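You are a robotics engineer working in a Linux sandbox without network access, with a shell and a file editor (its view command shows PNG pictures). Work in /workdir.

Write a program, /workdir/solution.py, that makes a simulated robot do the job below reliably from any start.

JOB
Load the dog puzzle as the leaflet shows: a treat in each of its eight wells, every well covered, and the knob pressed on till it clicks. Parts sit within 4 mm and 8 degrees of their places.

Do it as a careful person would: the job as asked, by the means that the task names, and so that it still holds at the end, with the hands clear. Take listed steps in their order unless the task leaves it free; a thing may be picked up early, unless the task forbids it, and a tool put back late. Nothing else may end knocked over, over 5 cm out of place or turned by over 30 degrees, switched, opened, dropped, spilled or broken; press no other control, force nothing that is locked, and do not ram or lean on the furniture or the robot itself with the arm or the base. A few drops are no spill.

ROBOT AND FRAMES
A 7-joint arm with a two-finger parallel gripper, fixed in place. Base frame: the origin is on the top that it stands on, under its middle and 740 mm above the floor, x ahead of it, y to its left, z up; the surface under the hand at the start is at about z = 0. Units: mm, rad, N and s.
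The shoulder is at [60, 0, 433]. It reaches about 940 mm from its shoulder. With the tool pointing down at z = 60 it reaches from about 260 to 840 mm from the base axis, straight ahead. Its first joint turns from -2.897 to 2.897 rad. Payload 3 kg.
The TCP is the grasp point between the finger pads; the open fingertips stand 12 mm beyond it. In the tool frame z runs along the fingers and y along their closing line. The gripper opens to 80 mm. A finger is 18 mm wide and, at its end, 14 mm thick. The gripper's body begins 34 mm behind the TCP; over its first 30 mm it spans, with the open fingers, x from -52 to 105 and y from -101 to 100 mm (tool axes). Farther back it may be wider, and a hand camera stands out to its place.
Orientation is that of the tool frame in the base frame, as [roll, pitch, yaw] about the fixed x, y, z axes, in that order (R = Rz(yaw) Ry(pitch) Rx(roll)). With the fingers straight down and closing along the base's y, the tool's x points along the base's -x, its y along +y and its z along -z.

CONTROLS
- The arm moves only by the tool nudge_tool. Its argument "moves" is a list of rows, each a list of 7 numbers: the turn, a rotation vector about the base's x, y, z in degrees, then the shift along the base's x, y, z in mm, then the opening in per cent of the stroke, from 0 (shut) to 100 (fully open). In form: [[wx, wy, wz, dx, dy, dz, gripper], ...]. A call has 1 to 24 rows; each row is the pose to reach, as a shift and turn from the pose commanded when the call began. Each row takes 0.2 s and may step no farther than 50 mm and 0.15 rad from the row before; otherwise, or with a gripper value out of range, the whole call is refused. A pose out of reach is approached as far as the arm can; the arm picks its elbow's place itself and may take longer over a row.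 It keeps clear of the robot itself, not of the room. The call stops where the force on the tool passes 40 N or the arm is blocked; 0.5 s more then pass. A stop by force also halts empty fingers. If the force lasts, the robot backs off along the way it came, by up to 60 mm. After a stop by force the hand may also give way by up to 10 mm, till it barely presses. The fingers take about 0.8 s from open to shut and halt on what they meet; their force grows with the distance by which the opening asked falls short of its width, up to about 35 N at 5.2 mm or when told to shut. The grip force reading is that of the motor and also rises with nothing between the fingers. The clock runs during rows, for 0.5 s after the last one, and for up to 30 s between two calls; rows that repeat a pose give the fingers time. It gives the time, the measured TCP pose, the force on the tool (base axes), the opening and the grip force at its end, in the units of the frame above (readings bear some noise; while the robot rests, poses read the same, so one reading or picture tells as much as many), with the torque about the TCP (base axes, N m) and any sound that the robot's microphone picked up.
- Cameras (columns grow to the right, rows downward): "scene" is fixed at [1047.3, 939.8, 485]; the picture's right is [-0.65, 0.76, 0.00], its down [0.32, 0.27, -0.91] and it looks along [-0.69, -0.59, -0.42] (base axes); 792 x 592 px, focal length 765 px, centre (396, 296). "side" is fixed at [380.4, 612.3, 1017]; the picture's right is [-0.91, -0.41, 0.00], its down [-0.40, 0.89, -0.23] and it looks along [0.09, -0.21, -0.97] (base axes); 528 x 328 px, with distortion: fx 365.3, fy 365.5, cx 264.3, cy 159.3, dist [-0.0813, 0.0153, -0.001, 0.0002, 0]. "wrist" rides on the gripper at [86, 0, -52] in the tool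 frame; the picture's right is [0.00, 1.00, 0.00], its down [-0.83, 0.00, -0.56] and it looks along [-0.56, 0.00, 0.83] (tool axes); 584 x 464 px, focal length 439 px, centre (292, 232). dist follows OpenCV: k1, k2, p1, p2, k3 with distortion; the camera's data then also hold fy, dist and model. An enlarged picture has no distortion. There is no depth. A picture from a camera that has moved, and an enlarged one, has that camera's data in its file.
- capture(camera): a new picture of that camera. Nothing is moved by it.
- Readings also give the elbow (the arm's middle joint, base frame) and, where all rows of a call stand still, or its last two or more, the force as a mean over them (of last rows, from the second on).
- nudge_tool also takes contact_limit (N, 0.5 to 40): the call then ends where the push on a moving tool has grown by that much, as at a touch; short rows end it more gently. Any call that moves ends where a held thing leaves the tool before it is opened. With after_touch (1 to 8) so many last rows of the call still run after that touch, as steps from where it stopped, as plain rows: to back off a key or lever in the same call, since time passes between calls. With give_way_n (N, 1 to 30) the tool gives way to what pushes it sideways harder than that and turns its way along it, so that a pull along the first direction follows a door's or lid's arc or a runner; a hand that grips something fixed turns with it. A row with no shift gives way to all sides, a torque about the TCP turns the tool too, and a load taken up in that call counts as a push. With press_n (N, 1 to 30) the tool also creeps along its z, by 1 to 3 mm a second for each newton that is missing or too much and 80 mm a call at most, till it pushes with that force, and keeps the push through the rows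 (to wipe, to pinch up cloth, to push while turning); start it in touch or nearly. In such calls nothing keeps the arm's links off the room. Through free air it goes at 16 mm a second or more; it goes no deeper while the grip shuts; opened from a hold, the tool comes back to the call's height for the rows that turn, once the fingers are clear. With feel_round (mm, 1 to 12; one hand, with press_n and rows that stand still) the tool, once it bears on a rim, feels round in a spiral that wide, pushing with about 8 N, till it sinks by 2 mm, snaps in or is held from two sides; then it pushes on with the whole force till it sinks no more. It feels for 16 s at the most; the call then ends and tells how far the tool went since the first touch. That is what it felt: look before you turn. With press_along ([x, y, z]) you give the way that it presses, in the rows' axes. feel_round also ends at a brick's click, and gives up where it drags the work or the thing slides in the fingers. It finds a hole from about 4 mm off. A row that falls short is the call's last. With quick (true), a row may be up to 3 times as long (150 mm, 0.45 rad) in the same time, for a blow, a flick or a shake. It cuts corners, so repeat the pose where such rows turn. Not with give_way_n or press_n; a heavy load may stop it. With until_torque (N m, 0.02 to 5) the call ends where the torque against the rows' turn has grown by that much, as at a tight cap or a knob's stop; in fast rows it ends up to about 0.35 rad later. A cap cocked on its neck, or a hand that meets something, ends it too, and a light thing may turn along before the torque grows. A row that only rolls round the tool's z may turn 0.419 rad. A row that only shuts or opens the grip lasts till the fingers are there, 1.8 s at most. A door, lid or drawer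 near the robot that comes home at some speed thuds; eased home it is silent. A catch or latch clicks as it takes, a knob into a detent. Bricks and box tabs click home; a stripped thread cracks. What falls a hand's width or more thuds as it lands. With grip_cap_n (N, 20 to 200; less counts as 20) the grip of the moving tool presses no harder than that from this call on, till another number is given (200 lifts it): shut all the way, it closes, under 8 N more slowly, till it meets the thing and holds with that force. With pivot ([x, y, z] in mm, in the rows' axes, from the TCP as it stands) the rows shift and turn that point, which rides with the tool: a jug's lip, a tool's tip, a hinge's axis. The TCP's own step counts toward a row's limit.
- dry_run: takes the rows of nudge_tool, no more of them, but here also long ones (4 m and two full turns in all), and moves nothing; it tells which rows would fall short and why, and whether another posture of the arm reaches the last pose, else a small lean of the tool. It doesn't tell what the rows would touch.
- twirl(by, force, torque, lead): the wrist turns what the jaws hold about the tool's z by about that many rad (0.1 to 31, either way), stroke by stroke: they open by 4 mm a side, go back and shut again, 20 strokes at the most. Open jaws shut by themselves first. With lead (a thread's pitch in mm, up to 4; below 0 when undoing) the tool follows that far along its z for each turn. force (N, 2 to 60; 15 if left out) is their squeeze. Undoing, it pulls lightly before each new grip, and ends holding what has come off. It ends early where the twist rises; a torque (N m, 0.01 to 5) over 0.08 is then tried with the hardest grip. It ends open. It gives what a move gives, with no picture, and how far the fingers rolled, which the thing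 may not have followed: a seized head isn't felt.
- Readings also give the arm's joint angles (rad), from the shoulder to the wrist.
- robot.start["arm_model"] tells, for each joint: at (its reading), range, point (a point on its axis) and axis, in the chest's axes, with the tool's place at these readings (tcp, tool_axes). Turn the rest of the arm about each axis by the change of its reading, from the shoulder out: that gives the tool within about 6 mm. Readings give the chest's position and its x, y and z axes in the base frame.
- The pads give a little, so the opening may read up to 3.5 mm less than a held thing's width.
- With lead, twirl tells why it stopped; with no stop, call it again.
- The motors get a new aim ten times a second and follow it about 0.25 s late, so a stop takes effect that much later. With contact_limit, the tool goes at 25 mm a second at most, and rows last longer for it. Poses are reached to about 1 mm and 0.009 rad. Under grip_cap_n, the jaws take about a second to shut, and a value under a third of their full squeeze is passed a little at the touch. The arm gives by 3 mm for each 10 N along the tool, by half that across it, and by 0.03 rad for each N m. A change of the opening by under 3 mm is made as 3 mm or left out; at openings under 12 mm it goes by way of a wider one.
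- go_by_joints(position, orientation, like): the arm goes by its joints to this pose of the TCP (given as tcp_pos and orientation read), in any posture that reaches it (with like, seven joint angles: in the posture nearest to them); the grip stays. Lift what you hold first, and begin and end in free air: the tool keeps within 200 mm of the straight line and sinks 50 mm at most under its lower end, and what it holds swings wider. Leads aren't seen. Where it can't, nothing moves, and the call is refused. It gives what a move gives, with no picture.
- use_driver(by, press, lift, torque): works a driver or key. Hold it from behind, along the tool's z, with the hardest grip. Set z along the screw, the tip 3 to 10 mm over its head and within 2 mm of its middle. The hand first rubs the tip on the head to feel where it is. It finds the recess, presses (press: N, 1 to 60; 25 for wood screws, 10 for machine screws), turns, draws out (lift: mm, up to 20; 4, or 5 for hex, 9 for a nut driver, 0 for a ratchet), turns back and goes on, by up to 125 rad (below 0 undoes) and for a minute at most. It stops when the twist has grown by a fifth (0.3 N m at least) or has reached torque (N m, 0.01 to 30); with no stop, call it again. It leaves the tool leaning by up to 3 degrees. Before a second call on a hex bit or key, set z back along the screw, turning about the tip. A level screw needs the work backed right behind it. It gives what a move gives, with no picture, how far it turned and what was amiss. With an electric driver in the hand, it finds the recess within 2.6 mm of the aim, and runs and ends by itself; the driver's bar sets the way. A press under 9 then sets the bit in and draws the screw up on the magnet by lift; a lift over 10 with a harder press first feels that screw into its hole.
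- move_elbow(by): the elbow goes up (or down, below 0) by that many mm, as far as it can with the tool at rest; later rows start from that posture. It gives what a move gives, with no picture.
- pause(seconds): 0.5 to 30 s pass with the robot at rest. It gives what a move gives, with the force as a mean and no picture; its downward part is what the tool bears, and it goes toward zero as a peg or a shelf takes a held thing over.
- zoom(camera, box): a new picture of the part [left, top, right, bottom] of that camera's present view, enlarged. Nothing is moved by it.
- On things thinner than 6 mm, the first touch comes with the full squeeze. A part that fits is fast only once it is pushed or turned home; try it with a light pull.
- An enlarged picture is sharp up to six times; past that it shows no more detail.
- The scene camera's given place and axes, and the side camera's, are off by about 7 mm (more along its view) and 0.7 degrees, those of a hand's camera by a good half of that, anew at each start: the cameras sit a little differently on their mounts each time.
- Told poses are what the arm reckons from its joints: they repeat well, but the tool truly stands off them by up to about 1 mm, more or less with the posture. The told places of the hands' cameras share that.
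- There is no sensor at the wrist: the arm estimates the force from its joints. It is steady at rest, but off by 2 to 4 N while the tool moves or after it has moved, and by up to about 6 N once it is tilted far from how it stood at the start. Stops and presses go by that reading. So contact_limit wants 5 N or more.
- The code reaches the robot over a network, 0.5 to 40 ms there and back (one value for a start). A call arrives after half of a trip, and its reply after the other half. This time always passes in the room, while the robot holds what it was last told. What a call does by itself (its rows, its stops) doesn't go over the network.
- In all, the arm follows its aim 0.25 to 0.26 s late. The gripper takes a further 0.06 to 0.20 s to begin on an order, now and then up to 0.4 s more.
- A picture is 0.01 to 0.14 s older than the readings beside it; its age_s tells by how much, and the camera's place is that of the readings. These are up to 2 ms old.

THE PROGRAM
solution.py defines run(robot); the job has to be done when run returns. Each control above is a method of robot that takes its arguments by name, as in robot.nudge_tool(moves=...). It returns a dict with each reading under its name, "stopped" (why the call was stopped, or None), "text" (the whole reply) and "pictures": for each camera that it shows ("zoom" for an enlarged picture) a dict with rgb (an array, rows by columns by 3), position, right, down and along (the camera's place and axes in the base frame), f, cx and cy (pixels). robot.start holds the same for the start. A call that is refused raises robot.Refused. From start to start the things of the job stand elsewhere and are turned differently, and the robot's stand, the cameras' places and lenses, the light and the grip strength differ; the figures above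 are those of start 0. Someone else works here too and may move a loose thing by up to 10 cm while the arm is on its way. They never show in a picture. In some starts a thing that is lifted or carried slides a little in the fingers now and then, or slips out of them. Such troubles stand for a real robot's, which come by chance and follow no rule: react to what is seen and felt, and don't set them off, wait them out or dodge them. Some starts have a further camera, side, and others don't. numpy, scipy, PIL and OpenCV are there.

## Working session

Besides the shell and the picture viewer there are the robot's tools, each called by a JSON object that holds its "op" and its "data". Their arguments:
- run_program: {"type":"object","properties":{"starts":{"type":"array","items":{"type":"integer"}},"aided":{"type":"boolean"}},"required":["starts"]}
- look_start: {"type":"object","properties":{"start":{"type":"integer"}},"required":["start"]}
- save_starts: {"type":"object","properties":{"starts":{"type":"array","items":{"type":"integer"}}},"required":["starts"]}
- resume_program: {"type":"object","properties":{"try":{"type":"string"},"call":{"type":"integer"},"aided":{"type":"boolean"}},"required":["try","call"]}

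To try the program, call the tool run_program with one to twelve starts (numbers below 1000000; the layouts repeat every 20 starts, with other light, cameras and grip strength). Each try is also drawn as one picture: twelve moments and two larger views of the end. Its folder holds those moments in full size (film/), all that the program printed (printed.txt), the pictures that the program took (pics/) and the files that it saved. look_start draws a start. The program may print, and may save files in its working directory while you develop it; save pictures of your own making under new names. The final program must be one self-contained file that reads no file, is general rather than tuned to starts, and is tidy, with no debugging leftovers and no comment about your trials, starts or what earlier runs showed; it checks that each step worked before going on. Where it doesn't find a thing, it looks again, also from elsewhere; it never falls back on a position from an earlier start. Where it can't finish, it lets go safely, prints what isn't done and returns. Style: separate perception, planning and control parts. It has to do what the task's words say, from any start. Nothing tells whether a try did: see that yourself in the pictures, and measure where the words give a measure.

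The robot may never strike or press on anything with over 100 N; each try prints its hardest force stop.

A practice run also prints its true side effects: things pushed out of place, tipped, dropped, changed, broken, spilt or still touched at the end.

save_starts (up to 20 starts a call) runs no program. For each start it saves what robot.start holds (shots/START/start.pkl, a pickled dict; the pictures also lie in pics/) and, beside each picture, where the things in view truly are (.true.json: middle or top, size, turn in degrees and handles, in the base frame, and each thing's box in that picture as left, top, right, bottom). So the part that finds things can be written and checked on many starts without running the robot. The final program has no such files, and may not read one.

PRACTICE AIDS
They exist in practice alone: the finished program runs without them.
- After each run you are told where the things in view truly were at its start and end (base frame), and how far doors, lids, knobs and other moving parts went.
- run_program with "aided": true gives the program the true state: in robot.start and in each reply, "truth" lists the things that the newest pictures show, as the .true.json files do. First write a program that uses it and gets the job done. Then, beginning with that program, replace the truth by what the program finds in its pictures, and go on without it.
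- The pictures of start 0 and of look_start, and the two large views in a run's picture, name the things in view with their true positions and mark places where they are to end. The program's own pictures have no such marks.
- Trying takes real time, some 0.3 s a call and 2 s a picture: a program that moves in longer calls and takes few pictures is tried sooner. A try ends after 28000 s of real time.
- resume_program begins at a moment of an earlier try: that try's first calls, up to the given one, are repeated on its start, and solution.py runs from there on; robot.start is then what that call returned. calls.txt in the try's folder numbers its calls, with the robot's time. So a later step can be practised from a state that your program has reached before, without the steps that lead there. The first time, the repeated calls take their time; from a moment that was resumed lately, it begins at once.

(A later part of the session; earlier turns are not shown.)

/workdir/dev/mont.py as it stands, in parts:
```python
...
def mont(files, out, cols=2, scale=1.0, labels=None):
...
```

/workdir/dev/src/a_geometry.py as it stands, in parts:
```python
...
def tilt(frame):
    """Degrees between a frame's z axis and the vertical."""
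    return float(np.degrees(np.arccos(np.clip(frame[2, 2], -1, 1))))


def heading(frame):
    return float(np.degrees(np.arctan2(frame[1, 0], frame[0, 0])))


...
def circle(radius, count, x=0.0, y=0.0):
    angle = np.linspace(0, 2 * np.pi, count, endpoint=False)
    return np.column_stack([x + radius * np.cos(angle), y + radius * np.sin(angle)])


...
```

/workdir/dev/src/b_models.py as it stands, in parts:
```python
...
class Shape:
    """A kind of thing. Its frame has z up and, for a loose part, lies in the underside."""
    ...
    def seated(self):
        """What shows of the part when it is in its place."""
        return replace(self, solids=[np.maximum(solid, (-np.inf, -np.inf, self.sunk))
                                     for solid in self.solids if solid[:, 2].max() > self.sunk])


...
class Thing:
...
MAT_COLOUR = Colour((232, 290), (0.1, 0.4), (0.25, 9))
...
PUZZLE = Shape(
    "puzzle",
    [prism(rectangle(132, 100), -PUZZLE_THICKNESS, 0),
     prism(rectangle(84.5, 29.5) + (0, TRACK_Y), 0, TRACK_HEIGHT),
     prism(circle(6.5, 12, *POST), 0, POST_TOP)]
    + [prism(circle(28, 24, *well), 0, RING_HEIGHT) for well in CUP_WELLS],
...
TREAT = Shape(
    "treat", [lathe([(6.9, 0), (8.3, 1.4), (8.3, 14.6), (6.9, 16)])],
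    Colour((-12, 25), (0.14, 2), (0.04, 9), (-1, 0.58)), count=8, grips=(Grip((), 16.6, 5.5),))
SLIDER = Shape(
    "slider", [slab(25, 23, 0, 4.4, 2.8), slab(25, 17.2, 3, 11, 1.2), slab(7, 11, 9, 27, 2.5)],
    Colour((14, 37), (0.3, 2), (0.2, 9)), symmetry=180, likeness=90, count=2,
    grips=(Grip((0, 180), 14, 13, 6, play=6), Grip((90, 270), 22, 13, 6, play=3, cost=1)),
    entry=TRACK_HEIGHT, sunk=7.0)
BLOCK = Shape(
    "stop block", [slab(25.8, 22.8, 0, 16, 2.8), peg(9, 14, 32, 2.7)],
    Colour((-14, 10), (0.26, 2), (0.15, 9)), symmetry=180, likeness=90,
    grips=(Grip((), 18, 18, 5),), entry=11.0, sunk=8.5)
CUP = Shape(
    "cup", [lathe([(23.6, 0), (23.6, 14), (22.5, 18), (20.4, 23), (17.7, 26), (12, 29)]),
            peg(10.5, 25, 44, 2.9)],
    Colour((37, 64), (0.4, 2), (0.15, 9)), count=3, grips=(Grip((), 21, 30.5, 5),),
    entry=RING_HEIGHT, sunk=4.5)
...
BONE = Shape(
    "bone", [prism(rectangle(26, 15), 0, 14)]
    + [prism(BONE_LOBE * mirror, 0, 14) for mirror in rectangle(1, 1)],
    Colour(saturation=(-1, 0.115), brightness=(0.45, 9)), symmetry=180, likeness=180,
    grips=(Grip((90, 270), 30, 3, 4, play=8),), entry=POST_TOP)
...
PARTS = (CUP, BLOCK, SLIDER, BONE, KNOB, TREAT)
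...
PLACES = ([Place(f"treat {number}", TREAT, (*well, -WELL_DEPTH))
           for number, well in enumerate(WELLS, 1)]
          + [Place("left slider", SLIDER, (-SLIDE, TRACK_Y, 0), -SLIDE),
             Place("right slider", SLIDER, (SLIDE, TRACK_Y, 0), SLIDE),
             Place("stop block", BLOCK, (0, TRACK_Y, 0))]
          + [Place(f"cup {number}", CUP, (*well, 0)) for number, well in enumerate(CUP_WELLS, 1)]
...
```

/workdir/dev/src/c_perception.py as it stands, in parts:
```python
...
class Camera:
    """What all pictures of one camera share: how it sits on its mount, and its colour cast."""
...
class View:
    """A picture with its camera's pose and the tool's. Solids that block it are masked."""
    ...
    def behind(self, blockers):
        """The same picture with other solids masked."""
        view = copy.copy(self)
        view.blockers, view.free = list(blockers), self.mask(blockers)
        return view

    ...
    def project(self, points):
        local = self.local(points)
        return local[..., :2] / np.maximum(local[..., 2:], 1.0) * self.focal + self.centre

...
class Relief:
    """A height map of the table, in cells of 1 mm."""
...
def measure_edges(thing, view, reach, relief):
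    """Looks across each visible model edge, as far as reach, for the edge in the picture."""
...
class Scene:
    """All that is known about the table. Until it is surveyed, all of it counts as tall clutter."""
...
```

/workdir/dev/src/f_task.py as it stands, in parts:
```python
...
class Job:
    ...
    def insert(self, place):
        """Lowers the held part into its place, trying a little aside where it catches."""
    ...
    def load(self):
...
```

```bash
cd /workdir && grep -v "^  mv" runs/011_start22/log.txt | cut -c1-170 | sed -n '168,330p' | grep -v "^ view\|^plan" ; tail -40 runs/011_start22/log.txt | grep "^  mv" | cut -c1-200
```

```text
gap [ 0.2 -0.   0.1]
puzzle puzzle [459.4 305.5  34.1] h-180.0 t0.1 sc 0.92 d[-0.4  0.1  0. ] r[ 0. -0.  0.]
well 0.6 0.0
part slider [589.3 460.3  21.4] h-0.0 t3.9 sc 0.84 d[-0.   2.3 -0.2] r[-3.9  0.  -0.1] [0.84, 0.3]
part slider [589.3 459.1  21.3] h-0.0 t0.4 sc 0.92 d[-0.1 -1.2 -0.1] r[ 3.5  0.  -0. ] [0.92, 0.33]
held slider [ 0.2  0.1 11.2] h-89.9 t179.9 sc 0.92 d[ 0.1  0.1 -0.5] r[-0.1 -0.1  0.1]
puzzle puzzle [459.5 305.7  34.2] h-180.0 t0.1 sc 0.95 d[0.2 0.2 0.1] r[-0. -0.  0.]
held slider [ 0.5  0.4 10.8] h-89.9 t179.9 sc 0.92 d[ 0.3  0.3 -0.4] r[-0.   0.1 -0. ]
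puzzle puzzle [459.5 305.6  34.4] h-180.0 t0.1 sc 0.83 d[-0.  -0.1  0.2] r[-0. -0. -0.]
gap [ 0.2  0.5 -0.2]
puzzle puzzle [459.3 305.4  34.3] h-180.0 t0.1 sc 0.96 d[-0.2 -0.2 -0. ] r[-0. -0.  0.]
seated left slider slider [512.7 364.8  51.9] h-180.0 t2.4 sc 0.90 d[ 0.2 -0.7  0.7] r[ 2.5 -0.  -0. ]
part slider [775.4 448.8  13.8] h0.1 t0.4 sc 0.95 d[-0.1  0.7  0.7] r[ 0.4 -0.  -0.3] [0.95, 0.52]
part slider [775.  448.9  13.2] h0.2 t0.4 sc 0.93 d[-0.3  0.  -0.6] r[ 0.  -0.4  0. ] [0.93, 0.43]
elbow 237.39537739107038 [1.468, 0.867, -0.353, 2.208, 1.257, -0.445, -3.156] None
held slider [-5.2  0.2 13.2] h0.0 t138.5 sc 0.94 d[ 0.   0.2 -0.2] r[-0.1  0.2 -0.1]
puzzle puzzle [458.8 305.2  34. ] h180.0 t0.1 sc 0.94 d[-0.5 -0.2 -0.4] r[ 0.   0.  -0.1]
held slider [-5.2  0.3 13.5] h0.1 t138.4 sc 0.94 d[0.  0.1 0.3] r[-0.1 -0.1  0. ]
puzzle puzzle [458.8 305.   33.8] h-179.9 t0.1 sc 0.95 d[ 0.  -0.2 -0.2] r[ 0.  -0.   0.1]
gap [ 0.1  0.8 -0.2]
puzzle puzzle [458.8 305.1  33.7] h180.0 t0.1 sc 0.95 d[-0.1  0.1 -0.1] r[-0.  -0.  -0.1]
seated right slider slider [405.4 365.6  50.8] h179.9 t0.1 sc 0.78 d[-0.2  0.5  0.2] r[ 0.1 -0.2 -0.1]
elbow 148.9538092242517 [1.079, 0.932, -0.265, 1.496, 0.272, 0.838, -1.124] None
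part stop block [509.6 517.3  22.3] h46.3 t13.6 sc 0.95 d[-0.6  1.3 -0.9] r[ 0.4 -0.4  0.1] [0.95, 0.55]
part stop block [509.8 517.6  22.6] h46.3 t14.1 sc 0.91 d[0.2 0.2 0.3] r[-0.6 -0.1  0.1] [0.91, 0.4]
held stop block [ 1.9  0.3 13.8] h-121.6 t171.2 sc 0.90 d[ 0.   0.3 -0.2] r[-0.2 -0.9 -0.5]
puzzle puzzle [459.6 306.1  33.9] h179.9 t0.1 sc 0.93 d[0.8 0.9 0.2] r[ 0.  -0.  -0.1]
held stop block [ 2.3  0.1 13.8] h-121.3 t171.1 sc 0.82 d[ 0.3 -0.2 -0.1] r[0.2 0.1 0.3]
puzzle puzzle [459.5 305.9  34.1] h179.9 t0.0 sc 0.91 d[-0.1 -0.2  0.3] r[ 0. -0. -0.]
gap [ 0.8  0.3 -0.1]
puzzle puzzle [459.4 305.8  34.1] h179.9 t0.0 sc 0.93 d[-0.1 -0.1 -0. ] r[-0.  0.  0.]
seated stop block stop block [458.7 362.8  56.8] h-179.9 t2.1 sc 0.66 d[-0.8 -3.   2.4] r[ 2.1 -0.2  0.2]
part cup [249.9 220.5  30.2] h-0.7 t0.4 sc 0.91 d[ 0.2  0.6 -0.6] r[-0.1  0.4  0.4] [0.91]
part cup [249.8 220.4  30.5] h-0.8 t0.2 sc 0.91 d[-0.  -0.1  0.3] r[ 0.1  0.1 -0.1] [0.91]
held cup [-0.9  0.2 21. ] h-119.2 t179.8 sc 0.93 d[-0.2  0.1  0.4] r[-0.   0.2 -0. ]
puzzle puzzle [459.9 305.7  34. ] h180.0 t0.1 sc 0.92 d[ 0.5 -0.1 -0.1] r[0.  0.1 0.1]
held cup [-0.7  0.1 21.5] h-119.1 t179.0 sc 0.91 d[ 0.2 -0.1  0.4] r[0.1 0.9 0. ]
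puzzle puzzle [459.8 305.6  33.9] h180.0 t0.1 sc 0.93 d[-0.1 -0.1 -0.1] r[-0.  0.  0.]
gap [ 0.3  0.4 -0.3]
puzzle puzzle [459.7 305.6  34.1] h180.0 t0.1 sc 0.92 d[-0.1 -0.   0.2] r[-0.  0. -0.]
seated cup 1 cup [423.1 238.6  60.1] h-179.8 t1.0 sc 0.76 d[-0.6 -1.   1.7] r[-0.5  0.7  0.2]
part cup [249.3 300.3  30.5] h1.5 t0.4 sc 0.93 d[-0.4  0.5 -0.2] r[-0.1  0.4 -0.9] [0.93]
part cup [249.4 300.3  30.8] h1.5 t0.3 sc 0.90 d[ 0.  -0.1  0.3] r[ 0.3  0.2 -0. ] [0.9]
held cup [-0.   0.2 21.2] h-106.4 t179.3 sc 0.80 d[-0.3  0.3  0.4] r[-0.2  0.6 -0.1]
puzzle puzzle [458.9 305.5  34.2] h180.0 t0.1 sc 0.87 d[-0.7 -0.2  0.1] r[-0. -0. -0.]
held cup [ 0.1  0.2 21.2] h-106.4 t179.0 sc 0.90 d[ 0.2 -0.1 -0. ] r[0.  0.3 0.1]
puzzle puzzle [458.4 305.3  34.4] h179.9 t0.1 sc 0.82 d[-0.5 -0.2  0.2] r[-0.1 -0.  -0.1]
gap [ 0.6  0.2 -0.5]
puzzle puzzle [458.6 305.3  34.4] h179.9 t0.2 sc 0.90 d[ 0.1  0.  -0. ] r[-0.  0. -0.]
seated cup 2 cup [361.1 238.5  60. ] h-179.7 t1.2 sc 0.84 d[-0.4 -1.   1.1] r[-0.8  0.6  0.4]
part cup [249.5 380.5  30.5] h3.5 t0.4 sc 0.94 d[-0.2  0.7 -0.1] r[ 0.   0.4 -0.1] [0.94]
part cup [249.4 380.4  30.6] h3.6 t0.2 sc 0.94 d[-0.1 -0.1  0.1] r[0.1 0.2 0.1] [0.94]
held cup [ 0.4  0.2 21.2] h-93.5 t179.4 sc 0.92 d[0.3 0.2 0.3] r[-0.2  0.4  0.1]
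puzzle puzzle [459.4 305.5  34.1] h180.0 t0.2 sc 0.94 d[ 0.8  0.2 -0.3] r[-0.   0.   0.1]
held cup [ 0.   0.2 21.1] h-93.6 t179.2 sc 0.86 d[-0.3 -0.  -0.1] r[-0.1  0.3 -0.1]
puzzle puzzle [459.6 305.6  33.9] h180.0 t0.1 sc 0.93 d[ 0.2  0.1 -0.2] r[ 0.1  0.  -0. ]
gap [0.  0.4 0.2]
puzzle puzzle [459.7 305.4  34. ] h-180.0 t0.1 sc 0.95 d[ 0.1 -0.2  0.1] r[-0.  -0.   0.1]
seated cup 3 cup [392.9 296.4  60. ] h-179.6 t1.4 sc 0.72 d[-0.4 -1.1  1.6] r[-1.3  0.2  0.4]
part bone [277.4 477.1  15.3] h24.4 t0.4 sc 0.88 d[-0.   0.2 -0. ] r[ 0.3 -0.4 -0.1] [0.88]
part bone [277.5 477.1  15.3] h24.4 t0.4 sc 0.85 d[ 0.1  0.  -0.1] r[ 0.3 -0.3  0. ] [0.85]
held bone [0.  0.1 8.7] h180.0 t179.0 sc 0.84 d[-0.   0.1  0.5] r[-0.   0.5 -0. ]
puzzle puzzle [459.9 305.6  34.2] h180.0 t0.1 sc 0.91 d[0.2 0.2 0.2] r[ 0. -0. -0.]
held bone [-0.3 -0.1  8.6] h179.7 t178.5 sc 0.83 d[-0.3 -0.1 -0.1] r[-0.1  0.5 -0.3]
puzzle puzzle [459.9 305.5  34.4] h180.0 t0.1 sc 0.90 d[ 0.  -0.1  0.3] r[-0.  0. -0.]
gap [ 0.4 -0.3 -0. ]
puzzle puzzle [459.5 305.6  34.4] h179.9 t0.1 sc 0.91 d[-0.4  0.1 -0. ] r[-0.  -0.  -0.1]
seated bone bone [523.9 265.   40.7] h179.6 t0.5 sc 0.67 d[ 0.5 -0.5 -0.7] r[ 0.2 -0.6 -0.3]
part knob [414.3 462.   16.6] h-2.4 t1.4 sc 0.93 d[-0.   0.1  0.1] r[-1.  1. -3.] [0.93]
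part knob [414.4 462.1  16.6] h-4.2 t2.4 sc 0.96 d[0.1 0.  0. ] r[-1.6  1.8 -1.7] [0.96]
held knob [ 0.4 -0.2  6.6] h-115.8 t179.1 sc 0.88 d[ 0.3 -0.2 -0. ] r[ 0.   0.7 -0. ]
puzzle puzzle [459.5 305.4  34.4] h180.0 t0.1 sc 0.80 d[ 0.  -0.3  0. ] r[0.  0.  0.1]
held knob [ 0.5 -0.1  6.5] h-115.8 t178.9 sc 0.86 d[ 0.   0.1 -0. ] r[-0.   0.2 -0. ]
puzzle puzzle [459.5 305.3  34.5] h180.0 t0.1 sc 0.88 d[-0.  -0.1  0.1] r[-0.  0.  0.]
gap [-0.1  0.1  1.8]
puzzle puzzle [459.5 305.9  34.5] h180.0 t0.2 sc 0.92 d[0.  0.6 0. ] r[ 0.  0. -0.]
seated knob knob [523.4 265.6  58.7] h180.0 t0.4 sc 0.87 d[-0.2 -0.3  0.7] r[-0.   0.3  0. ]
puzzle puzzle [459.4 305.2  34.2] h-180.0 t0.1 sc 0.96 d[-0.2 -0.7 -0.3] r[ 0.  -0.   0.1]
seated left slider slider [512.1 365.5  51.4] h-179.8 t1.9 sc 0.86 d[-0.4  0.2  0.4] r[ 1.1 -1.6  0.2]
seated right slider slider [406.8 365.4  51.5] h180.0 t2.0 sc 0.87 d[0.6 0.2 0.2] r[ 1.   1.8 -0.1]
seated stop block stop block [459.7 364.6  52.5] h179.9 t2.0 sc 0.69 d[ 0.4 -0.7 -1.9] r[ 2.   0.5 -0.2]
seated cup 1 cup [423.5 239.4  58.9] h-179.8 t0.2 sc 0.80 d[0.1 0.1 0.3] r[ 0.2 -0.1  0.2]
seated cup 2 cup [361.7 239.3  59. ] h179.3 t0.3 sc 0.81 d[-0.7  0.1  0.3] r[ 0.2  0.2 -0.7]
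seated cup 3 cup [392.9 297.4  58.7] h179.9 t0.5 sc 0.80 d[-0.   0.2  0.1] r[-0.4 -0.1 -0.1]
seated bone bone [523.1 265.3  41.8] h179.7 t0.3 sc 0.74 d[-0.3 -0.   0.6] r[ 0.4  0.1 -0.3]
seated knob knob [523.2 265.4  57.9] h-179.7 t0.4 sc 0.90 d[-0.2  0.1  0.1] r[ 0.1 -0.5  0.2]
  mv t438 [414.4 462.1  23.5] e[ 0.3  0.  -0.2] 0.2 F[-1.0, -0.1, 1.8] w42.6 q[ 1.2  0.9 -0.2  1.9  0.6  0.4 -0.5] {'contact_limit': 8}  
  mv t440 [414.4 462.1  23.5] e[ 0.3 -0.1 -0.3] 0.2 F[-1.0, 0.0, 1.8] w22.7 q[ 1.2  0.9 -0.2  1.9  0.6  0.4 -0.5] {'grip_cap_n': 200}  
  mv t442 [414.4 462.1 101.5] e[0.  0.3 0.4] 0.2 F[-2.1, 0.0, -1.0] w22.7 q[ 1.3  0.7 -0.3  2.   0.5  0.5 -0.5]   
  mv t445 [523.5 265.6 124.6] e[0.1 0.4 0.3] 0.1 F[-2.4, 0.0, -0.6] w22.7 q[ 1.1  0.6 -0.5  2.2  0.6  0.5 -0.5]   
  mv t446 [523.7 265.7  81.6] e[ 0.1 -0.2 -0.3] 0.2 F[-1.1, 0.5, -0.1] w22.7 q[ 1.   0.7 -0.4  2.2  0.7  0.4 -0.6]   
  mv t447 [523.8 265.7  80.6] e[-0.2 -0.2 -0.3] 0.3 F[-1.2, 0.6, -0.1] w22.7 q[ 1.   0.7 -0.4  2.2  0.7  0.4 -0.6]   
  mv t449 [523.8 265.7  62.1] e[-0.1  0.1  4.3] 0.3 F[-0.9, 0.6, 2.1] w22.7 q[ 1.   0.8 -0.3  2.1  0.7  0.4 -0.6] {'contact_limit': 7.0}  STOP stopped in row 9: the force on the tool changed by as muc
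  mv t450 [523.8 265.7  64.9] e[0.  0.1 1.4] 0.2 F[-2.6, -0.2, 6.2] w22.7 q[ 1.   0.8 -0.3  2.1  0.7  0.3 -0.6]   
  mv t452 [523.8 265.7  63.4] e[0.  0.1 2.8] 0.2 F[-3.7, -0.9, 9.0] w22.7 q[ 1.   0.8 -0.3  2.1  0.7  0.3 -0.6]   
  mv t453 [523.8 265.7  61.9] e[0.  0.1 4.2] 0.2 F[-4.7, -1.3, 11.5] w22.7 q[ 1.   0.8 -0.3  2.1  0.7  0.3 -0.6]   
  mv t454 [523.8 265.7  60.4] e[0.1 0.  5.6] 0.2 F[-6.8, -2.3, 16.7] w22.7 q[ 1.   0.8 -0.3  2.1  0.7  0.3 -0.6]   
  mv t455 [523.8 265.7  58.9] e[0.1 0.  7. ] 0.2 F[-7.5, -2.8, 19.1] w22.7 q[ 0.9  0.8 -0.3  2.1  0.7  0.3 -0.6]   
  mv t456 [523.8 265.7  57.4] e[-0.1 -0.3  7.6] 0.2 F[-10.0, -4.2, 21.4] w22.7 q[ 0.9  0.8 -0.3  2.1  0.7  0.3 -0.6]  snap 
  mv t457 [523.8 265.7  65. ] e[-0.1 -0.3  0. ] 0.2 F[-2.3, -0.1, 1.2] w22.7 q[ 0.9  0.8 -0.3  2.1  0.7  0.3 -0.6]   
  mv t458 [523.8 265.7  65. ] e[-0.1 -0.3  0. ] 0.2 F[-1.7, -0.2, 0.9] w33.6 q[ 0.9  0.8 -0.3  2.1  0.7  0.3 -0.6] {'grip_cap_n': 200}  
  mv t460 [523.8 265.7 145. ] e[-0.1  0.1 -0.5] 0.2 F[-2.0, -0.5, -1.0] w33.6 q[ 1.1  0.6 -0.5  2.2  0.6  0.5 -0.5]   
  mv t464 [392.5 348.7 315. ] e[-0.3 -0.   0.2] 0.2 F[-0.1, 1.9, 0.2] w33.6 q[ 1.6 -0.  -0.8  2.4  0.2  0.8  1.2]   
  mv t468 [483.7 297.4 315. ] e[ 0.1  0.4 -0.2] 0.4 F[-1.6, 1.5, -1.4] w33.6 q[ 1.5  0.1 -0.9  2.3  0.   0.7 -0.9]   
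  mv t471 [526.6 263.  315. ] e[ 0.3  0.1 -0.4] 0.4 F[-0.7, 1.1, 0.3] w33.6 q[ 1.3  0.1 -0.8  2.3 -0.1  0.7 -1.9]   
```

{"op": "run_program", "data": {"starts": [20,23,24,26,31,32]}}

```text
start 20: the program ran to its end; ended at 815 s after 464 calls; force stops 0; side effects: none; picture: runs/012_start20/film.png
truly, at the start (base frame, mm): dog puzzle base middle [410.0, 355.0, 34.0], turned -180.0 degrees; meaty dog treat middle [700.0, 393.0, 8.0], turned -78.0 degrees; meaty dog treat middle [559.0, 230.0, 16.0], turned 13.0 degrees; meaty dog treat middle [520.0, 225.0, 16.0], turned -48.0 degrees; meaty dog treat middle [644.0, 258.0, 16.0], turned -99.0 degrees; meaty dog treat middle [591.0, 448.0, 16.0], turned -171.0 degrees; meaty dog treat middle [610.0, 191.0, 8.0], turned 30.0 degrees; meaty dog treat middle [457.0, 211.0, 8.0], turned 111.0 degrees; meaty dog treat middle [696.0, 286.0, 8.0], turned -86.0 degrees; sliding cover middle [705.0, 507.0, 18.0], turned -60.0 degrees; sliding cover middle [540.0, 508.0, 22.0], turned -180.0 degrees; stop block middle [453.0, 551.0, 24.0], turned -1.0 degrees; hiding cup middle [179.0, 257.0, 30.0], turned -46.0 degrees; hiding cup middle [200.0, 350.0, 30.0], turned -180.0 degrees; hiding cup middle [200.0, 430.0, 30.0], turned -180.0 degrees; swivel bone middle [184.0, 534.0, 15.0], turned 55.0 degrees
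truly, at the end (base frame, mm): dog puzzle base middle [410.0, 355.0, 34.0], turned -180.0 degrees; meaty dog treat middle [373.0, 289.0, 22.0], turned -74.0 degrees; meaty dog treat middle [410.0, 415.0, 22.0], turned 40.0 degrees; meaty dog treat middle [358.0, 413.0, 22.0], turned -20.0 degrees; meaty dog treat middle [437.0, 314.0, 22.0], turned -83.0 degrees; meaty dog treat middle [463.0, 414.0, 22.0], turned -165.0 degrees; meaty dog treat middle [513.0, 313.0, 22.0], turned 57.0 degrees; meaty dog treat middle [313.0, 288.0, 22.0], turned 126.0 degrees; meaty dog treat middle [696.0, 286.0, 8.0], turned -86.0 degrees; sliding cover middle [705.0, 507.0, 18.0], turned -60.0 degrees; sliding cover middle [540.0, 508.0, 22.0], turned -180.0 degrees; stop block middle [453.0, 551.0, 24.0], turned -1.0 degrees; hiding cup middle [179.0, 257.0, 30.0], turned -46.0 degrees; hiding cup middle [200.0, 350.0, 30.0], turned -180.0 degrees; hiding cup middle [200.0, 430.0, 30.0], turned -180.0 degrees; swivel bone middle [184.0, 534.0, 15.0], turned 55.0 degrees
Looking again: no way was found to take a treat.
Looking again: no way was found to take a treat.
Looking again: no way was found to take a treat.
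Looking again: no way was found to take a treat.
Looking again: no way was found to take a treat.
Looking again: no way was found to take a treat.
Looking again: no way was found to take a treat.
Looking again: no way was found to take a treat.
Looking again: no way was found to take a treat.
Stopping: the treat 8 failed too often.
Not done: treat 8, left slider, right slider, stop block, cup 1, cup 2, cup 3, bone, knob

start 23: the program ran to its end; ended at 839 s after 480 calls; force stops 0; side effects: none; picture: runs/012_start23/film.png
truly, at the start (base frame, mm): dog puzzle base middle [460.0, 205.0, 34.0], turned -180.0 degrees; meaty dog treat middle [788.0, 377.0, 8.0], turned -174.0 degrees; meaty dog treat middle [689.0, 277.0, 16.0], turned 19.0 degrees; meaty dog treat middle [579.0, 389.0, 16.0], turned -65.0 degrees; meaty dog treat middle [804.0, 106.0, 8.0], turned 101.0 degrees; meaty dog treat middle [742.0, 251.0, 8.0], turned 88.0 degrees; meaty dog treat middle [632.0, 143.0, 16.0], turned 108.0 degrees; meaty dog treat middle [623.0, 277.0, 16.0], turned -90.0 degrees; meaty dog treat middle [687.0, 137.0, 16.0], turned 22.0 degrees; sliding cover middle [675.0, 358.0, 22.0], turned -180.0 degrees; sliding cover middle [674.0, 53.0, 19.0], turned -81.0 degrees; stop block middle [499.0, 385.0, 24.0], turned 59.0 degrees; hiding cup middle [250.0, 120.0, 30.0], turned -180.0 degrees; hiding cup middle [250.0, 200.0, 30.0], turned -180.0 degrees; hiding cup middle [259.0, 269.0, 30.0], turned -121.0 degrees; swivel bone middle [300.0, 365.0, 15.0], turned -180.0 degrees
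truly, at the end (base frame, mm): dog puzzle base middle [460.0, 205.0, 34.0], turned -180.0 degrees; meaty dog treat middle [364.0, 138.0, 22.0], turned -141.0 degrees; meaty dog treat middle [487.0, 165.0, 22.0], turned 10.0 degrees; meaty dog treat middle [461.0, 264.0, 22.0], turned -72.0 degrees; meaty dog treat middle [423.0, 138.0, 22.0], turned 114.0 degrees; meaty dog treat middle [742.0, 251.0, 8.0], turned 88.0 degrees; meaty dog treat middle [514.0, 264.0, 22.0], turned 120.0 degrees; meaty dog treat middle [409.0, 265.0, 22.0], turned -73.0 degrees; meaty dog treat middle [563.0, 164.0, 22.0], turned 32.0 degrees; sliding cover middle [675.0, 358.0, 22.0], turned -180.0 degrees; sliding cover middle [674.0, 53.0, 19.0], turned -81.0 degrees; stop block middle [499.0, 385.0, 24.0], turned 59.0 degrees; hiding cup middle [250.0, 120.0, 30.0], turned -180.0 degrees; hiding cup middle [250.0, 200.0, 30.0], turned -180.0 degrees; hiding cup middle [259.0, 269.0, 30.0], turned -121.0 degrees; swivel bone middle [300.0, 365.0, 15.0], turned -180.0 degrees
Looking again: the arm did not get through (None).
Looking again: no way was found to take a treat.
Looking again: no way was found to take a treat.
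Looking again: no way was found to take a treat.
Looking again: no way was found to take a treat.
Looking again: no way was found to take a treat.
Looking again: no way was found to take a treat.
Looking again: no way was found to take a treat.
Looking again: no way was found to take a treat.
Stopping: the treat 8 failed too often.
Not done: treat 8, left slider, right slider, stop block, cup 1, cup 2, cup 3, bone, knob

start 24: the program ran to its end; ended at 827 s after 480 calls; force stops 0; side effects: none; picture: runs/012_start24/film.png
truly, at the start (base frame, mm): dog puzzle base middle [410.0, 255.0, 34.0], turned -180.0 degrees; meaty dog treat middle [719.0, 162.0, 8.0], turned -16.0 degrees; meaty dog treat middle [586.0, 97.0, 8.0], turned -147.0 degrees; meaty dog treat middle [684.0, 343.0, 8.0], turned -14.0 degrees; meaty dog treat middle [729.0, 319.0, 8.0], turned 102.0 degrees; meaty dog treat middle [533.0, 110.0, 9.0], turned -1.0 degrees; meaty dog treat middle [759.0, 355.0, 8.0], turned 178.0 degrees; meaty dog treat middle [587.0, 179.0, 16.0], turned 76.0 degrees; meaty dog treat middle [575.0, 262.0, 16.0], turned -17.0 degrees; sliding cover middle [656.0, 163.0, 22.0], turned 133.0 degrees; sliding cover middle [464.0, 107.0, 19.0], turned -22.0 degrees; stop block middle [450.0, 412.0, 24.0], turned -180.0 degrees; hiding cup middle [217.0, 151.0, 30.0], turned 101.0 degrees; hiding cup middle [200.0, 250.0, 30.0], turned -180.0 degrees; hiding cup middle [200.0, 330.0, 30.0], turned -180.0 degrees; swivel bone middle [201.0, 440.0, 15.0], turned -179.0 degrees
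truly, at the end (base frame, mm): dog puzzle base middle [410.0, 255.0, 34.0], turned -180.0 degrees; meaty dog treat middle [510.0, 214.0, 22.0], turned -8.0 degrees; meaty dog treat middle [373.0, 190.0, 22.0], turned -87.0 degrees; meaty dog treat middle [412.0, 315.0, 22.0], turned -2.0 degrees; meaty dog treat middle [357.0, 314.0, 22.0], turned 129.0 degrees; meaty dog treat middle [533.0, 110.0, 9.0], turned -1.0 degrees; meaty dog treat middle [310.0, 187.0, 22.0], turned -118.0 degrees; meaty dog treat middle [436.0, 213.0, 22.0], turned 83.0 degrees; meaty dog treat middle [463.0, 315.0, 22.0], turned -1.0 degrees; sliding cover middle [656.0, 163.0, 22.0], turned 133.0 degrees; sliding cover middle [464.0, 107.0, 19.0], turned -22.0 degrees; stop block middle [450.0, 412.0, 24.0], turned -180.0 degrees; hiding cup middle [217.0, 151.0, 30.0], turned 101.0 degrees; hiding cup middle [200.0, 250.0, 30.0], turned -180.0 degrees; hiding cup middle [200.0, 330.0, 30.0], turned -180.0 degrees; swivel bone middle [201.0, 440.0, 15.0], turned -179.0 degrees
Looking again: the treat has moved.
Looking again: no way was found to take a treat.
Looking again: no way was found to take a treat.
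Looking again: no way was found to take a treat.
Looking again: no way was found to take a treat.
Looking again: no way was found to take a treat.
Looking again: no way was found to take a treat.
Looking again: no way was found to take a treat.
Looking again: no way was found to take a treat.
Stopping: the treat 8 failed too often.
Not done: treat 8, left slider, right slider, stop block, cup 1, cup 2, cup 3, bone, knob

start 26: the program ran to its end; ended at 622 s after 530 calls; force stops 0; side effects: none; picture: runs/012_start26/film.png
truly, at the start (base frame, mm): dog puzzle base middle [458.0, 166.0, 33.0], turned 93.0 degrees; meaty dog treat middle [692.0, 109.0, 16.0], turned 55.0 degrees; meaty dog treat middle [708.0, 388.0, 16.0], turned 19.0 degrees; meaty dog treat middle [746.0, 221.0, 8.0], turned -161.0 degrees; meaty dog treat middle [699.0, 156.0, 16.0], turned -138.0 degrees; meaty dog treat middle [689.0, 38.0, 8.0], turned 152.0 degrees; meaty dog treat middle [653.0, 382.0, 16.0], turned 148.0 degrees; meaty dog treat middle [793.0, 276.0, 8.0], turned -125.0 degrees; meaty dog treat middle [692.0, 196.0, 16.0], turned 179.0 degrees; sliding cover middle [798.0, 376.0, 14.0], turned 160.0 degrees; sliding cover middle [612.0, 127.0, 22.0], turned 80.0 degrees; stop block middle [479.0, 365.0, 24.0], turned -143.0 degrees; hiding cup middle [268.0, 135.0, 30.0], turned -40.0 degrees; hiding cup middle [270.0, 209.0, 30.0], turned -9.0 degrees; hiding cup middle [250.0, 280.0, 30.0], turned -180.0 degrees; swivel bone middle [286.0, 377.0, 15.0], turned -5.0 degrees
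truly, at the end (base frame, mm): dog puzzle base middle [458.0, 166.0, 33.0], turned 93.0 degrees; meaty dog treat middle [515.0, 166.0, 21.0], turned 71.0 degrees; meaty dog treat middle [419.0, 136.0, 21.0], turned 8.0 degrees; meaty dog treat middle [422.0, 61.0, 20.0], turned -132.0 degrees; meaty dog treat middle [390.0, 197.0, 21.0], turned -116.0 degrees; meaty dog treat middle [389.0, 258.0, 22.0], turned -168.0 degrees; meaty dog treat middle [519.0, 114.0, 20.0], turned 127.0 degrees; meaty dog treat middle [445.0, 232.0, 22.0], turned -75.0 degrees; meaty dog treat middle [515.0, 221.0, 22.0], turned -177.0 degrees; sliding cover middle [516.0, 222.0, 47.0], turned 93.0 degrees; sliding cover middle [521.0, 115.0, 46.0], turned 93.0 degrees; stop block middle [518.0, 169.0, 49.0], turned -85.0 degrees; hiding cup middle [391.0, 198.0, 55.0], turned -40.0 degrees; hiding cup middle [388.0, 258.0, 56.0], turned -18.0 degrees; hiding cup middle [447.0, 232.0, 56.0], turned 148.0 degrees; swivel bone middle [644.0, 150.0, 15.0], turned -40.0 degrees
Looking again: the left slider can't be put in as it is held.
Stopping: the bone failed too often.
Not done: bone, knob

start 31: the program ran to its end; ended at 326 s after 226 calls; force stops 0; side effects: none; picture: runs/012_start31/film.png
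truly, at the start (base frame, mm): dog puzzle base middle [410.0, 255.0, 34.0], turned -180.0 degrees; meaty dog treat middle [674.0, 255.0, 16.0], turned -25.0 degrees; meaty dog treat middle [657.0, 87.0, 8.0], turned 73.0 degrees; meaty dog treat middle [457.0, 94.0, 8.0], turned 82.0 degrees; meaty dog treat middle [491.0, 84.0, 8.0], turned -103.0 degrees; meaty dog treat middle [611.0, 104.0, 9.0], turned -180.0 degrees; meaty dog treat middle [727.0, 177.0, 8.0], turned 64.0 degrees; meaty dog treat middle [776.0, 179.0, 8.0], turned -174.0 degrees; meaty dog treat middle [655.0, 124.0, 16.0], turned 5.0 degrees; sliding cover middle [698.0, 333.0, 18.0], turned 54.0 degrees; sliding cover middle [540.0, 408.0, 22.0], turned -180.0 degrees; stop block middle [424.0, 469.0, 22.0], turned 39.0 degrees; hiding cup middle [175.0, 146.0, 30.0], turned 166.0 degrees; hiding cup middle [229.0, 226.0, 30.0], turned -30.0 degrees; hiding cup middle [205.0, 322.0, 30.0], turned -44.0 degrees; swivel bone middle [205.0, 413.0, 15.0], turned 9.0 degrees
truly, at the end (base frame, mm): dog puzzle base middle [410.0, 255.0, 34.0], turned -180.0 degrees; meaty dog treat middle [408.0, 315.0, 22.0], turned -11.0 degrees; meaty dog treat middle [513.0, 213.0, 22.0], turned 84.0 degrees; meaty dog treat middle [373.0, 189.0, 22.0], turned 108.0 degrees; meaty dog treat middle [356.0, 316.0, 22.0], turned -55.0 degrees; meaty dog treat middle [611.0, 104.0, 9.0], turned -180.0 degrees; meaty dog treat middle [436.0, 215.0, 22.0], turned 78.0 degrees; meaty dog treat middle [776.0, 179.0, 8.0], turned -174.0 degrees; meaty dog treat middle [460.0, 314.0, 22.0], turned 36.0 degrees; sliding cover middle [698.0, 333.0, 18.0], turned 54.0 degrees; sliding cover middle [540.0, 408.0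, 22.0], turned -180.0 degrees; stop block middle [424.0, 469.0, 22.0], turned 39.0 degrees; hiding cup middle [175.0, 146.0, 30.0], turned 166.0 degrees; hiding cup middle [229.0, 226.0, 30.0], turned -30.0 degrees; hiding cup middle [205.0, 322.0, 30.0], turned -44.0 degrees; swivel bone middle [205.0, 413.0, 15.0], turned 9.0 degrees
Looking again: no way was found to take a treat.
Looking again: no way was found to take a treat.
Looking again: the arm did not get through (None).
Looking again: the arm did not get through (None).
Looking again: the arm did not get through (None).
Looking again: the arm did not get through (None).
Looking again: the arm did not get through (None).
Looking again: the arm did not get through (None).
Stopping: the treat 7 failed too often.
Not done: treat 7, treat 8, left slider, right slider, stop block, cup 1, cup 2, cup 3, bone, knob

start 32: the program ran to its end; ended at 693 s after 408 calls; force stops 0; side effects: none; picture: runs/012_start32/film.png
truly, at the start (base frame, mm): dog puzzle base middle [460.0, 305.0, 34.0], turned 180.0 degrees; meaty dog treat middle [663.0, 157.0, 8.0], turned -1.0 degrees; meaty dog treat middle [701.0, 329.0, 16.0], turned -16.0 degrees; meaty dog treat middle [769.0, 440.0, 8.0], turned -164.0 degrees; meaty dog treat middle [769.0, 341.0, 8.0], turned -111.0 degrees; meaty dog treat middle [577.0, 136.0, 8.0], turned 68.0 degrees; meaty dog treat middle [744.0, 219.0, 8.0], turned 89.0 degrees; meaty dog treat middle [790.0, 204.0, 8.0], turned -145.0 degrees; meaty dog treat middle [627.0, 269.0, 16.0], turned -20.0 degrees; sliding cover middle [684.0, 416.0, 22.0], turned 160.0 degrees; sliding cover middle [590.0, 458.0, 22.0], turned 180.0 degrees; stop block middle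 [485.0, 521.0, 22.0], turned -95.0 degrees; hiding cup middle [264.0, 210.0, 30.0], turned 177.0 degrees; hiding cup middle [250.0, 300.0, 30.0], turned 180.0 degrees; hiding cup middle [270.0, 377.0, 30.0], turned -65.0 degrees; swivel bone middle [300.0, 465.0, 15.0], turned 180.0 degrees
truly, at the end (base frame, mm): dog puzzle base middle [460.0, 305.0, 34.0], turned 180.0 degrees; meaty dog treat middle [663.0, 157.0, 8.0], turned -1.0 degrees; meaty dog treat middle [563.0, 264.0, 22.0], turned -12.0 degrees; meaty dog treat middle [421.0, 237.0, 22.0], turned -169.0 degrees; meaty dog treat middle [405.0, 364.0, 22.0], turned -74.0 degrees; meaty dog treat middle [458.0, 366.0, 22.0], turned 121.0 degrees; meaty dog treat middle [744.0, 219.0, 8.0], turned 89.0 degrees; meaty dog treat middle [513.0, 364.0, 22.0], turned -119.0 degrees; meaty dog treat middle [488.0, 265.0, 22.0], turned -12.0 degrees; sliding cover middle [684.0, 416.0, 22.0], turned 160.0 degrees; sliding cover middle [590.0, 458.0, 22.0], turned 180.0 degrees; stop block middle [485.0, 521.0, 22.0], turned -95.0 degrees; hiding cup middle [264.0, 210.0, 30.0], turned 177.0 degrees; hiding cup middle [250.0, 300.0, 30.0], turned 180.0 degrees; hiding cup middle [270.0, 377.0, 30.0], turned -65.0 degrees; swivel bone middle [300.0, 465.0, 15.0], turned 180.0 degrees
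Looking again: no way was found to take a treat.
Looking again: no way was found to take a treat.
Looking again: no way was found to take a treat.
Looking again: no way was found to take a treat.
Looking again: no way was found to take a treat.
Looking again: the arm did not get through (None).
Looking again: no way was found to take a treat.
Looking again: no way was found to take a treat.
Stopping: the treat 7 failed too often.
Not done: treat 7, treat 8, left slider, right slider, stop block, cup 1, cup 2, cup 3, bone, knob
```

```bash
cd /workdir; for s in 20 23 24 31 32; do echo == $s; grep "^found treat" runs/012_start$s/log.txt | tail -1 | cut -c1-150; grep -c "^dry" runs/012_start$s/log.txt; grep "^dry" runs/012_start$s/log.txt | tail -1; done; echo; for s in 23 31 32; do grep -B3 -m2 "did not get" runs/012_start$s/log.txt | cut -c1-170; done; grep "^plan bone\|MISHAP\|^plan left" runs/012_start26/log.txt | cut -c1-170 | head -14; cat dev/off.py dev/mont.py
```

```text
== 20
found treat [696. 286.   8.] t88 0.94; [285. 104.  15.] t104 0.69;
0
== 23
found treat [741. 250.   8.] t88 0.93; [272. -44.  17.] t79 0.54;
0
== 24
found treat [535. 110.  10.] t90 0.86; [383.  36.  16.] t14 0.43;
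6
dry would fall short: row 7, 8, 9, 10, 11, 12, 13, 14, 15, 16 (row 7: joint 7 at its end (1 is at the shoulder); short by 9.0 mm and 1.03 rad; another pos
== 31
found treat [610. 104.   9.] t89 0.94; [774. 179.   8.] t1 0.90; [318.   6.  18.] t15 0.46;
0
== 32
found treat [745. 220.   8.] t89 0.95; [664. 158.   8.] t88 0.92; [337.  64.  17.] t17 0.62;
0

  mv t218 [786.1 375.9  78.5] e[ 0.1 -0.1  0.3] 0.1 F[0.3, 0.0, 0.6] w15.0 q[ 0.8  1.4 -0.5  1.   0.8  0.6 -0.4]   
  mv t223 [448.1 182.5  95.7] e[ 0.1  0.2 -0.1] 0.1 F[0.3, -1.0, 0.0] w15.0 q[-0.   0.7  0.6  2.6  0.7 -0.6 -0.7]   
  mv t224 [361.5 138.3 115. ] e[40.9 20.9 -8. ] 0.9 F[-0.1, -0.9, -0.1] w15.0 q[ 0.5  0.5 -0.   2.8  0.  -0.6  0.1]   
MISHAP the arm did not get through (None)
 view 59 (real 279)
  mv t279 [338.7 256.6 485.5] e[0.5 0.3 0.5] 0.2 F[0.9, -3.1, 1.5] w66.0 q[ 2.   1.3 -1.9  1.9  0.5  2.3 -1.1]   
  mv t282 [199.8 231.  479.5] e[28.4 10.8  0.8] 4.8 F[1.0, -3.1, 3.4] w66.0 q[ 2.9  0.6 -2.   2.2  0.1  2.1 -0.5]   
MISHAP the arm did not get through (None)
  mv t283 [228.2 241.8 510.3] e[ -0.3   0.1 -23.6] 0.0 F[1.3, -3.2, 2.0] w66.0 q[ 2.9  0.6 -2.   2.2  0.1  2.1 -0.5]   
MISHAP the arm did not get through (None)
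elbow 156.20178762948908 [2.855, 0.559, -2.171, 2.26, 0.103, 2.016, -0.487] None
 view 114 (real 567)
  mv t544 [204.1 241.  480.9] e[ 40.2 -28.7   0. ] 0.2 F[2.4, -2.2, -2.7] w66.3 q[ 2.9  0.6 -2.1  2.3  0.2  2.  -0.5]   
MISHAP the arm did not get through (None)
plan left slider [611. 128.  21.] cost 0.2/0.3  [ 13. 565.  33. -23.  -0.  -0.] [ 20. 487.  58. -18.   1.  -0.] 32
plan left slider [613. 127.  20.] cost 0.6/0.8  [ 13. 568.  32. -23.   1.   3.] [ 20. 487.  58. -18.   1.  -0.] 32
plan left slider [614. 127.  20.] cost 0.6/0.8  [ 13. 569.  32. -23.   2.   4.] [ 20. 487.  58. -18.   1.  -0.] 32
MISHAP the left slider can't be put in as it is held
plan left slider [638. 220.  20.] cost 3.5/5.5  [ 21. 619.  32.  79. -10.   2.] [ 20. 488.  58.  72.  -9.   3.] 40
plan left slider [638. 220.  20.] cost 3.1/5.1  [ 21. 619.  32.  79. -10.   2.] [ 20. 488.  58.  72.  -9.   3.] 40
plan left slider [638. 220.  21.] cost 3.1/5.1  [ 21. 619.  33.  79. -10.   2.] [ 20. 488.  58.  72.  -9.   3.] 40
plan bone [286. 378.  15.] cost 0.7/8.8 staged [ 59. 440.  23. 116.   0.   0.] [ 14. 602.  23. 126.   0.   0.] 48
plan bone [285. 377.  15.] cost 0.0/8.1 staged [ 59. 439.  23. 116.   0.   0.] [ 14. 602.  23. 126.   0.   0.] 48
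plan bone [285. 377.  15.] cost 0.0/8.1 staged [ 59. 439.  23. 116.   0.   0.] [ 14. 602.  23. 126.   0.   0.] 48
plan bone [643. 151.  15.] cost 0.0/8.0 staged [ 15. 603.  23. 126.   0.   0.] [ 14. 602.  23. 126.   0.   0.] 48
plan bone [643. 151.  15.] cost 0.0/8.0 staged [ 15. 603.  23. 126.   0.   0.] [ 14. 602.  23. 126.   0.   0.] 48
plan bone [643. 151.  15.] cost 0.0/8.0 staged [ 15. 603.  23. 126.   0.   0.] [ 14. 602.  23. 126.   0.   0.] 48
plan bone [643. 151.  15.] cost 0.0/8.0 staged [ 15. 603.  23. 125.   0.   0.] [ 14. 602.  23. 126.   0.   0.] 48
import pickle,json,sys,time,glob
sys.path.insert(0,'dev')
from mont import mont
exec(''.join(open(f'dev/src/{n}.py').read() for n in ('a_geometry','b_models','c_perception')))
N={'meaty dog treat':TREAT,'sliding cover':SLIDER,'stop block':BLOCK,'hiding cup':CUP,'swivel bone':BONE,'dog puzzle base':PUZZLE}
def draw(view,things,relief=None,reach=1.0,z=1):
    im=cv2.resize(view.smooth[...,::-1].astype(np.uint8),None,fx=z,fy=z,interpolation=cv2.INTER_CUBIC).copy()
    fr=cv2.resize(view.free,None,fx=z,fy=z)<.5; im[fr]=im[fr]*.7+(50,0,50)
    for t in things:
        e=measure_edges(t,view,reach,relief)
        if e is None: continue
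        for p,o,s,sc in zip(view.project(e.points),e.offsets,e.strengths,e.scale):
            ok=s*np.exp(-.5*o*o/(1+(.45*sc)**2))>.5
            cv2.circle(im,tuple(np.rint((p+.5)*z-.5).astype(int).tolist()),0 if z*sc<1.5 else 1,(0,255,0) if ok else (0,0,255),-1)
    return im
import sys, cv2, numpy as np
def mont(files, out, cols=2, scale=1.0, labels=None):
    ims=[cv2.imread(f) if isinstance(f,str) else f for f in files]
    ims=[cv2.resize(i,None,fx=scale,fy=scale,interpolation=cv2.INTER_AREA if scale<1 else cv2.INTER_CUBIC) if scale!=1 else i.copy() for i in ims]
    h=max(i.shape[0] for i in ims); w=max(i.shape[1] for i in ims)
    rows=(len(ims)+cols-1)//cols
    M=np.zeros((rows*h,cols*w,3),np.uint8)
    for k,i in enumerate(ims):
        if labels: cv2.putText(i,str(labels[k]),(4,16),0,0.55,(0,0,255),2)
        M[(k//cols)*h:(k//cols)*h+i.shape[0],(k%cols)*w:(k%cols)*w+i.shape[1]]=i
    cv2.imwrite(out,M)
if __name__=='__main__':
    out,cols,scale=sys.argv[1],int(sys.argv[2]),float(sys.argv[3])
    fs=sys.argv[4:]
    mont(fs,out,cols,scale,[f.split('/')[-1][:7] if 'shots' not in f else f.split('/')[1] for f in fs])
```

```bash
cd /workdir && cat > dev/off.py <<'E'
import pickle,json,sys,time,glob
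sys.path.insert(0,'dev')
from mont import mont
exec(''.join(open(f'dev/src/{n}.py').read() for n in ('a_geometry','b_models','c_perception','d_planning')))
np.set_printoptions(suppress=True,linewidth=200,precision=1)
def note(*a): pass
SH={s.name:s for s in PARTS+(PUZZLE,)}
N={'meaty dog treat':TREAT,'sliding cover':SLIDER,'stop block':BLOCK,'hiding cup':CUP,'swivel bone':BONE,'dog puzzle base':PUZZLE}
def draw(view,things,relief=None,reach=1.0,z=1):
    im=cv2.resize(view.smooth[...,::-1].astype(np.uint8),None,fx=z,fy=z,interpolation=cv2.INTER_CUBIC).copy()
    fr=cv2.resize(view.free,None,fx=z,fy=z)<.5; im[fr]=im[fr]*.7+(50,0,50)
    for t in things:
        e=measure_edges(t,view,reach,relief)
        if e is None: continue
        for p,o,s,sc in zip(view.project(e.points),e.offsets,e.strengths,e.scale):
            ok=s*np.exp(-.5*o*o/(1+(.45*sc)**2))>.5
            cv2.circle(im,tuple(np.rint((p+.5)*z-.5).astype(int).tolist()),0 if z*sc<1.5 else 1,(0,255,0) if ok else (0,0,255),-1)
    return im
def load_scene(f):
    d=pickle.load(open(f,'rb'))
    sc=Scene(Thing(Shape('mat',d['mat'][0],MAT_COLOUR),d['mat'][1]))
    sc.puzzle=Thing(PUZZLE,d['puzzle']); sc.clutter=Relief(d['clutter'][0],np.kron(d['clutter'][1],np.ones((5,5),np.float32)))
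    sc.loose=[Thing(SH[n],fr,.9) for n,fr in d['loose']]; sc.filled={p for p in PLACES if p.name in d['filled']}
    return sc
def shots(run): return pickle.load(open(f'runs/{run}/log.pkl','rb'))
def view_of(s):
    p=dict(s['pic']); p['rgb']=cv2.imdecode(p['rgb'],1); v=View(p,Camera(**s['camera']),s['tool'],s['w']); return v.behind(v.fingers)
def fits_of(s): return [Thing(SH[n].seated() if k.startswith('seated') else SH[n],(s['tool']@f if k=='held' else f)) for k,n,f in s['fits'] if n in SH]
E
python3 - <<'E'
exec(open('dev/off.py').read())
ims=[]
for s in (20,23,24,26,31,32):
    sc=load_scene(f'runs/012_start{s}/scene1.pkl')
    print(s,np.ptp(sc.mat.shape.vertices,axis=0),sc.mat.middle,heading(sc.mat.frame),[ (p.middle,round(tilt(p.frame)),round(heading(p.frame))) for p in sc.loose if tilt(p.frame)>50])
    im=cv2.imread(f'runs/012_start{s}/scene1.png')[250:1150,200:1150]; ims.append(im)
mont(ims,'dev/img/a.png',3,.5,[20,23,24,26,31,32])
d=pickle.load(open('shots/0/start.pkl','rb')); 
for k,v in d['arm_model'].items(): print(k,v)
E
```

```text
20 [527.8 339.    8. ] [409.2 388.8   4. ] 179.6589584350586 [(array([695.6, 286.1,   8.4]), 88, -31)]
23 [525. 336.   8.] [459.  239.5   4. ] 180.0 [(array([740.7, 249.9,   8.2]), 88, 19)]
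24 [525. 336.   8.] [410.7 290.    4. ] 0.0 [(array([534. , 110.5,   9.9]), 77, 78)]
26 [525. 336.   8.] [458.7 239.5   4. ] 0.0 []
31 [525. 336.   8.] [408.3 291.    4. ] 180.0 [(array([609.8, 104. ,   8.6]), 89, -101)]
32 [525. 336.   8.] [460.5 340.    4. ] 0.0 [(array([744.2, 219.5,   8.5]), 88, -55), (array([663. , 158.1,   8.5]), 90, -3)]
at [1.21388, -0.35116, 0.02129, 2.70823, 0.00977, 0.78575, 1.22697]
range [[-2.86234, 2.86234], [-1.72788, 1.72788], [-2.86234, 2.86234], [0.10472, 3.03687], [-2.86234, 2.86234], [-0.57596, 3.12414], [-3.64774, 2.07694]]
point [[60.0, 0.0, 0.0], [60.0, 0.0, 0.0], [22.0, -101.9, 296.7], [47.4, -28.7, 325.1], [157.9, 281.9, 111.6], [157.9, 281.9, 111.6], [187.6, 364.7, 4.5]]
axis [[0.0, 0.0, 1.0], [-0.937, 0.3494, 0.0], [-0.1202, -0.3224, 0.939], [-0.9437, 0.3306, -0.0073], [0.2385, 0.665, -0.7077], [-0.9415, 0.3372, -0.0004], [0.0, -0.0012, -1.0]]
slides [False, False, False, False, False, False, False]
tcp [187.6, 364.5, -95.5]
tool_axes [[-1.0, 0.0, 0.0], [0.0, 1.0, -0.0012], [0.0, -0.0012, -1.0]]
```

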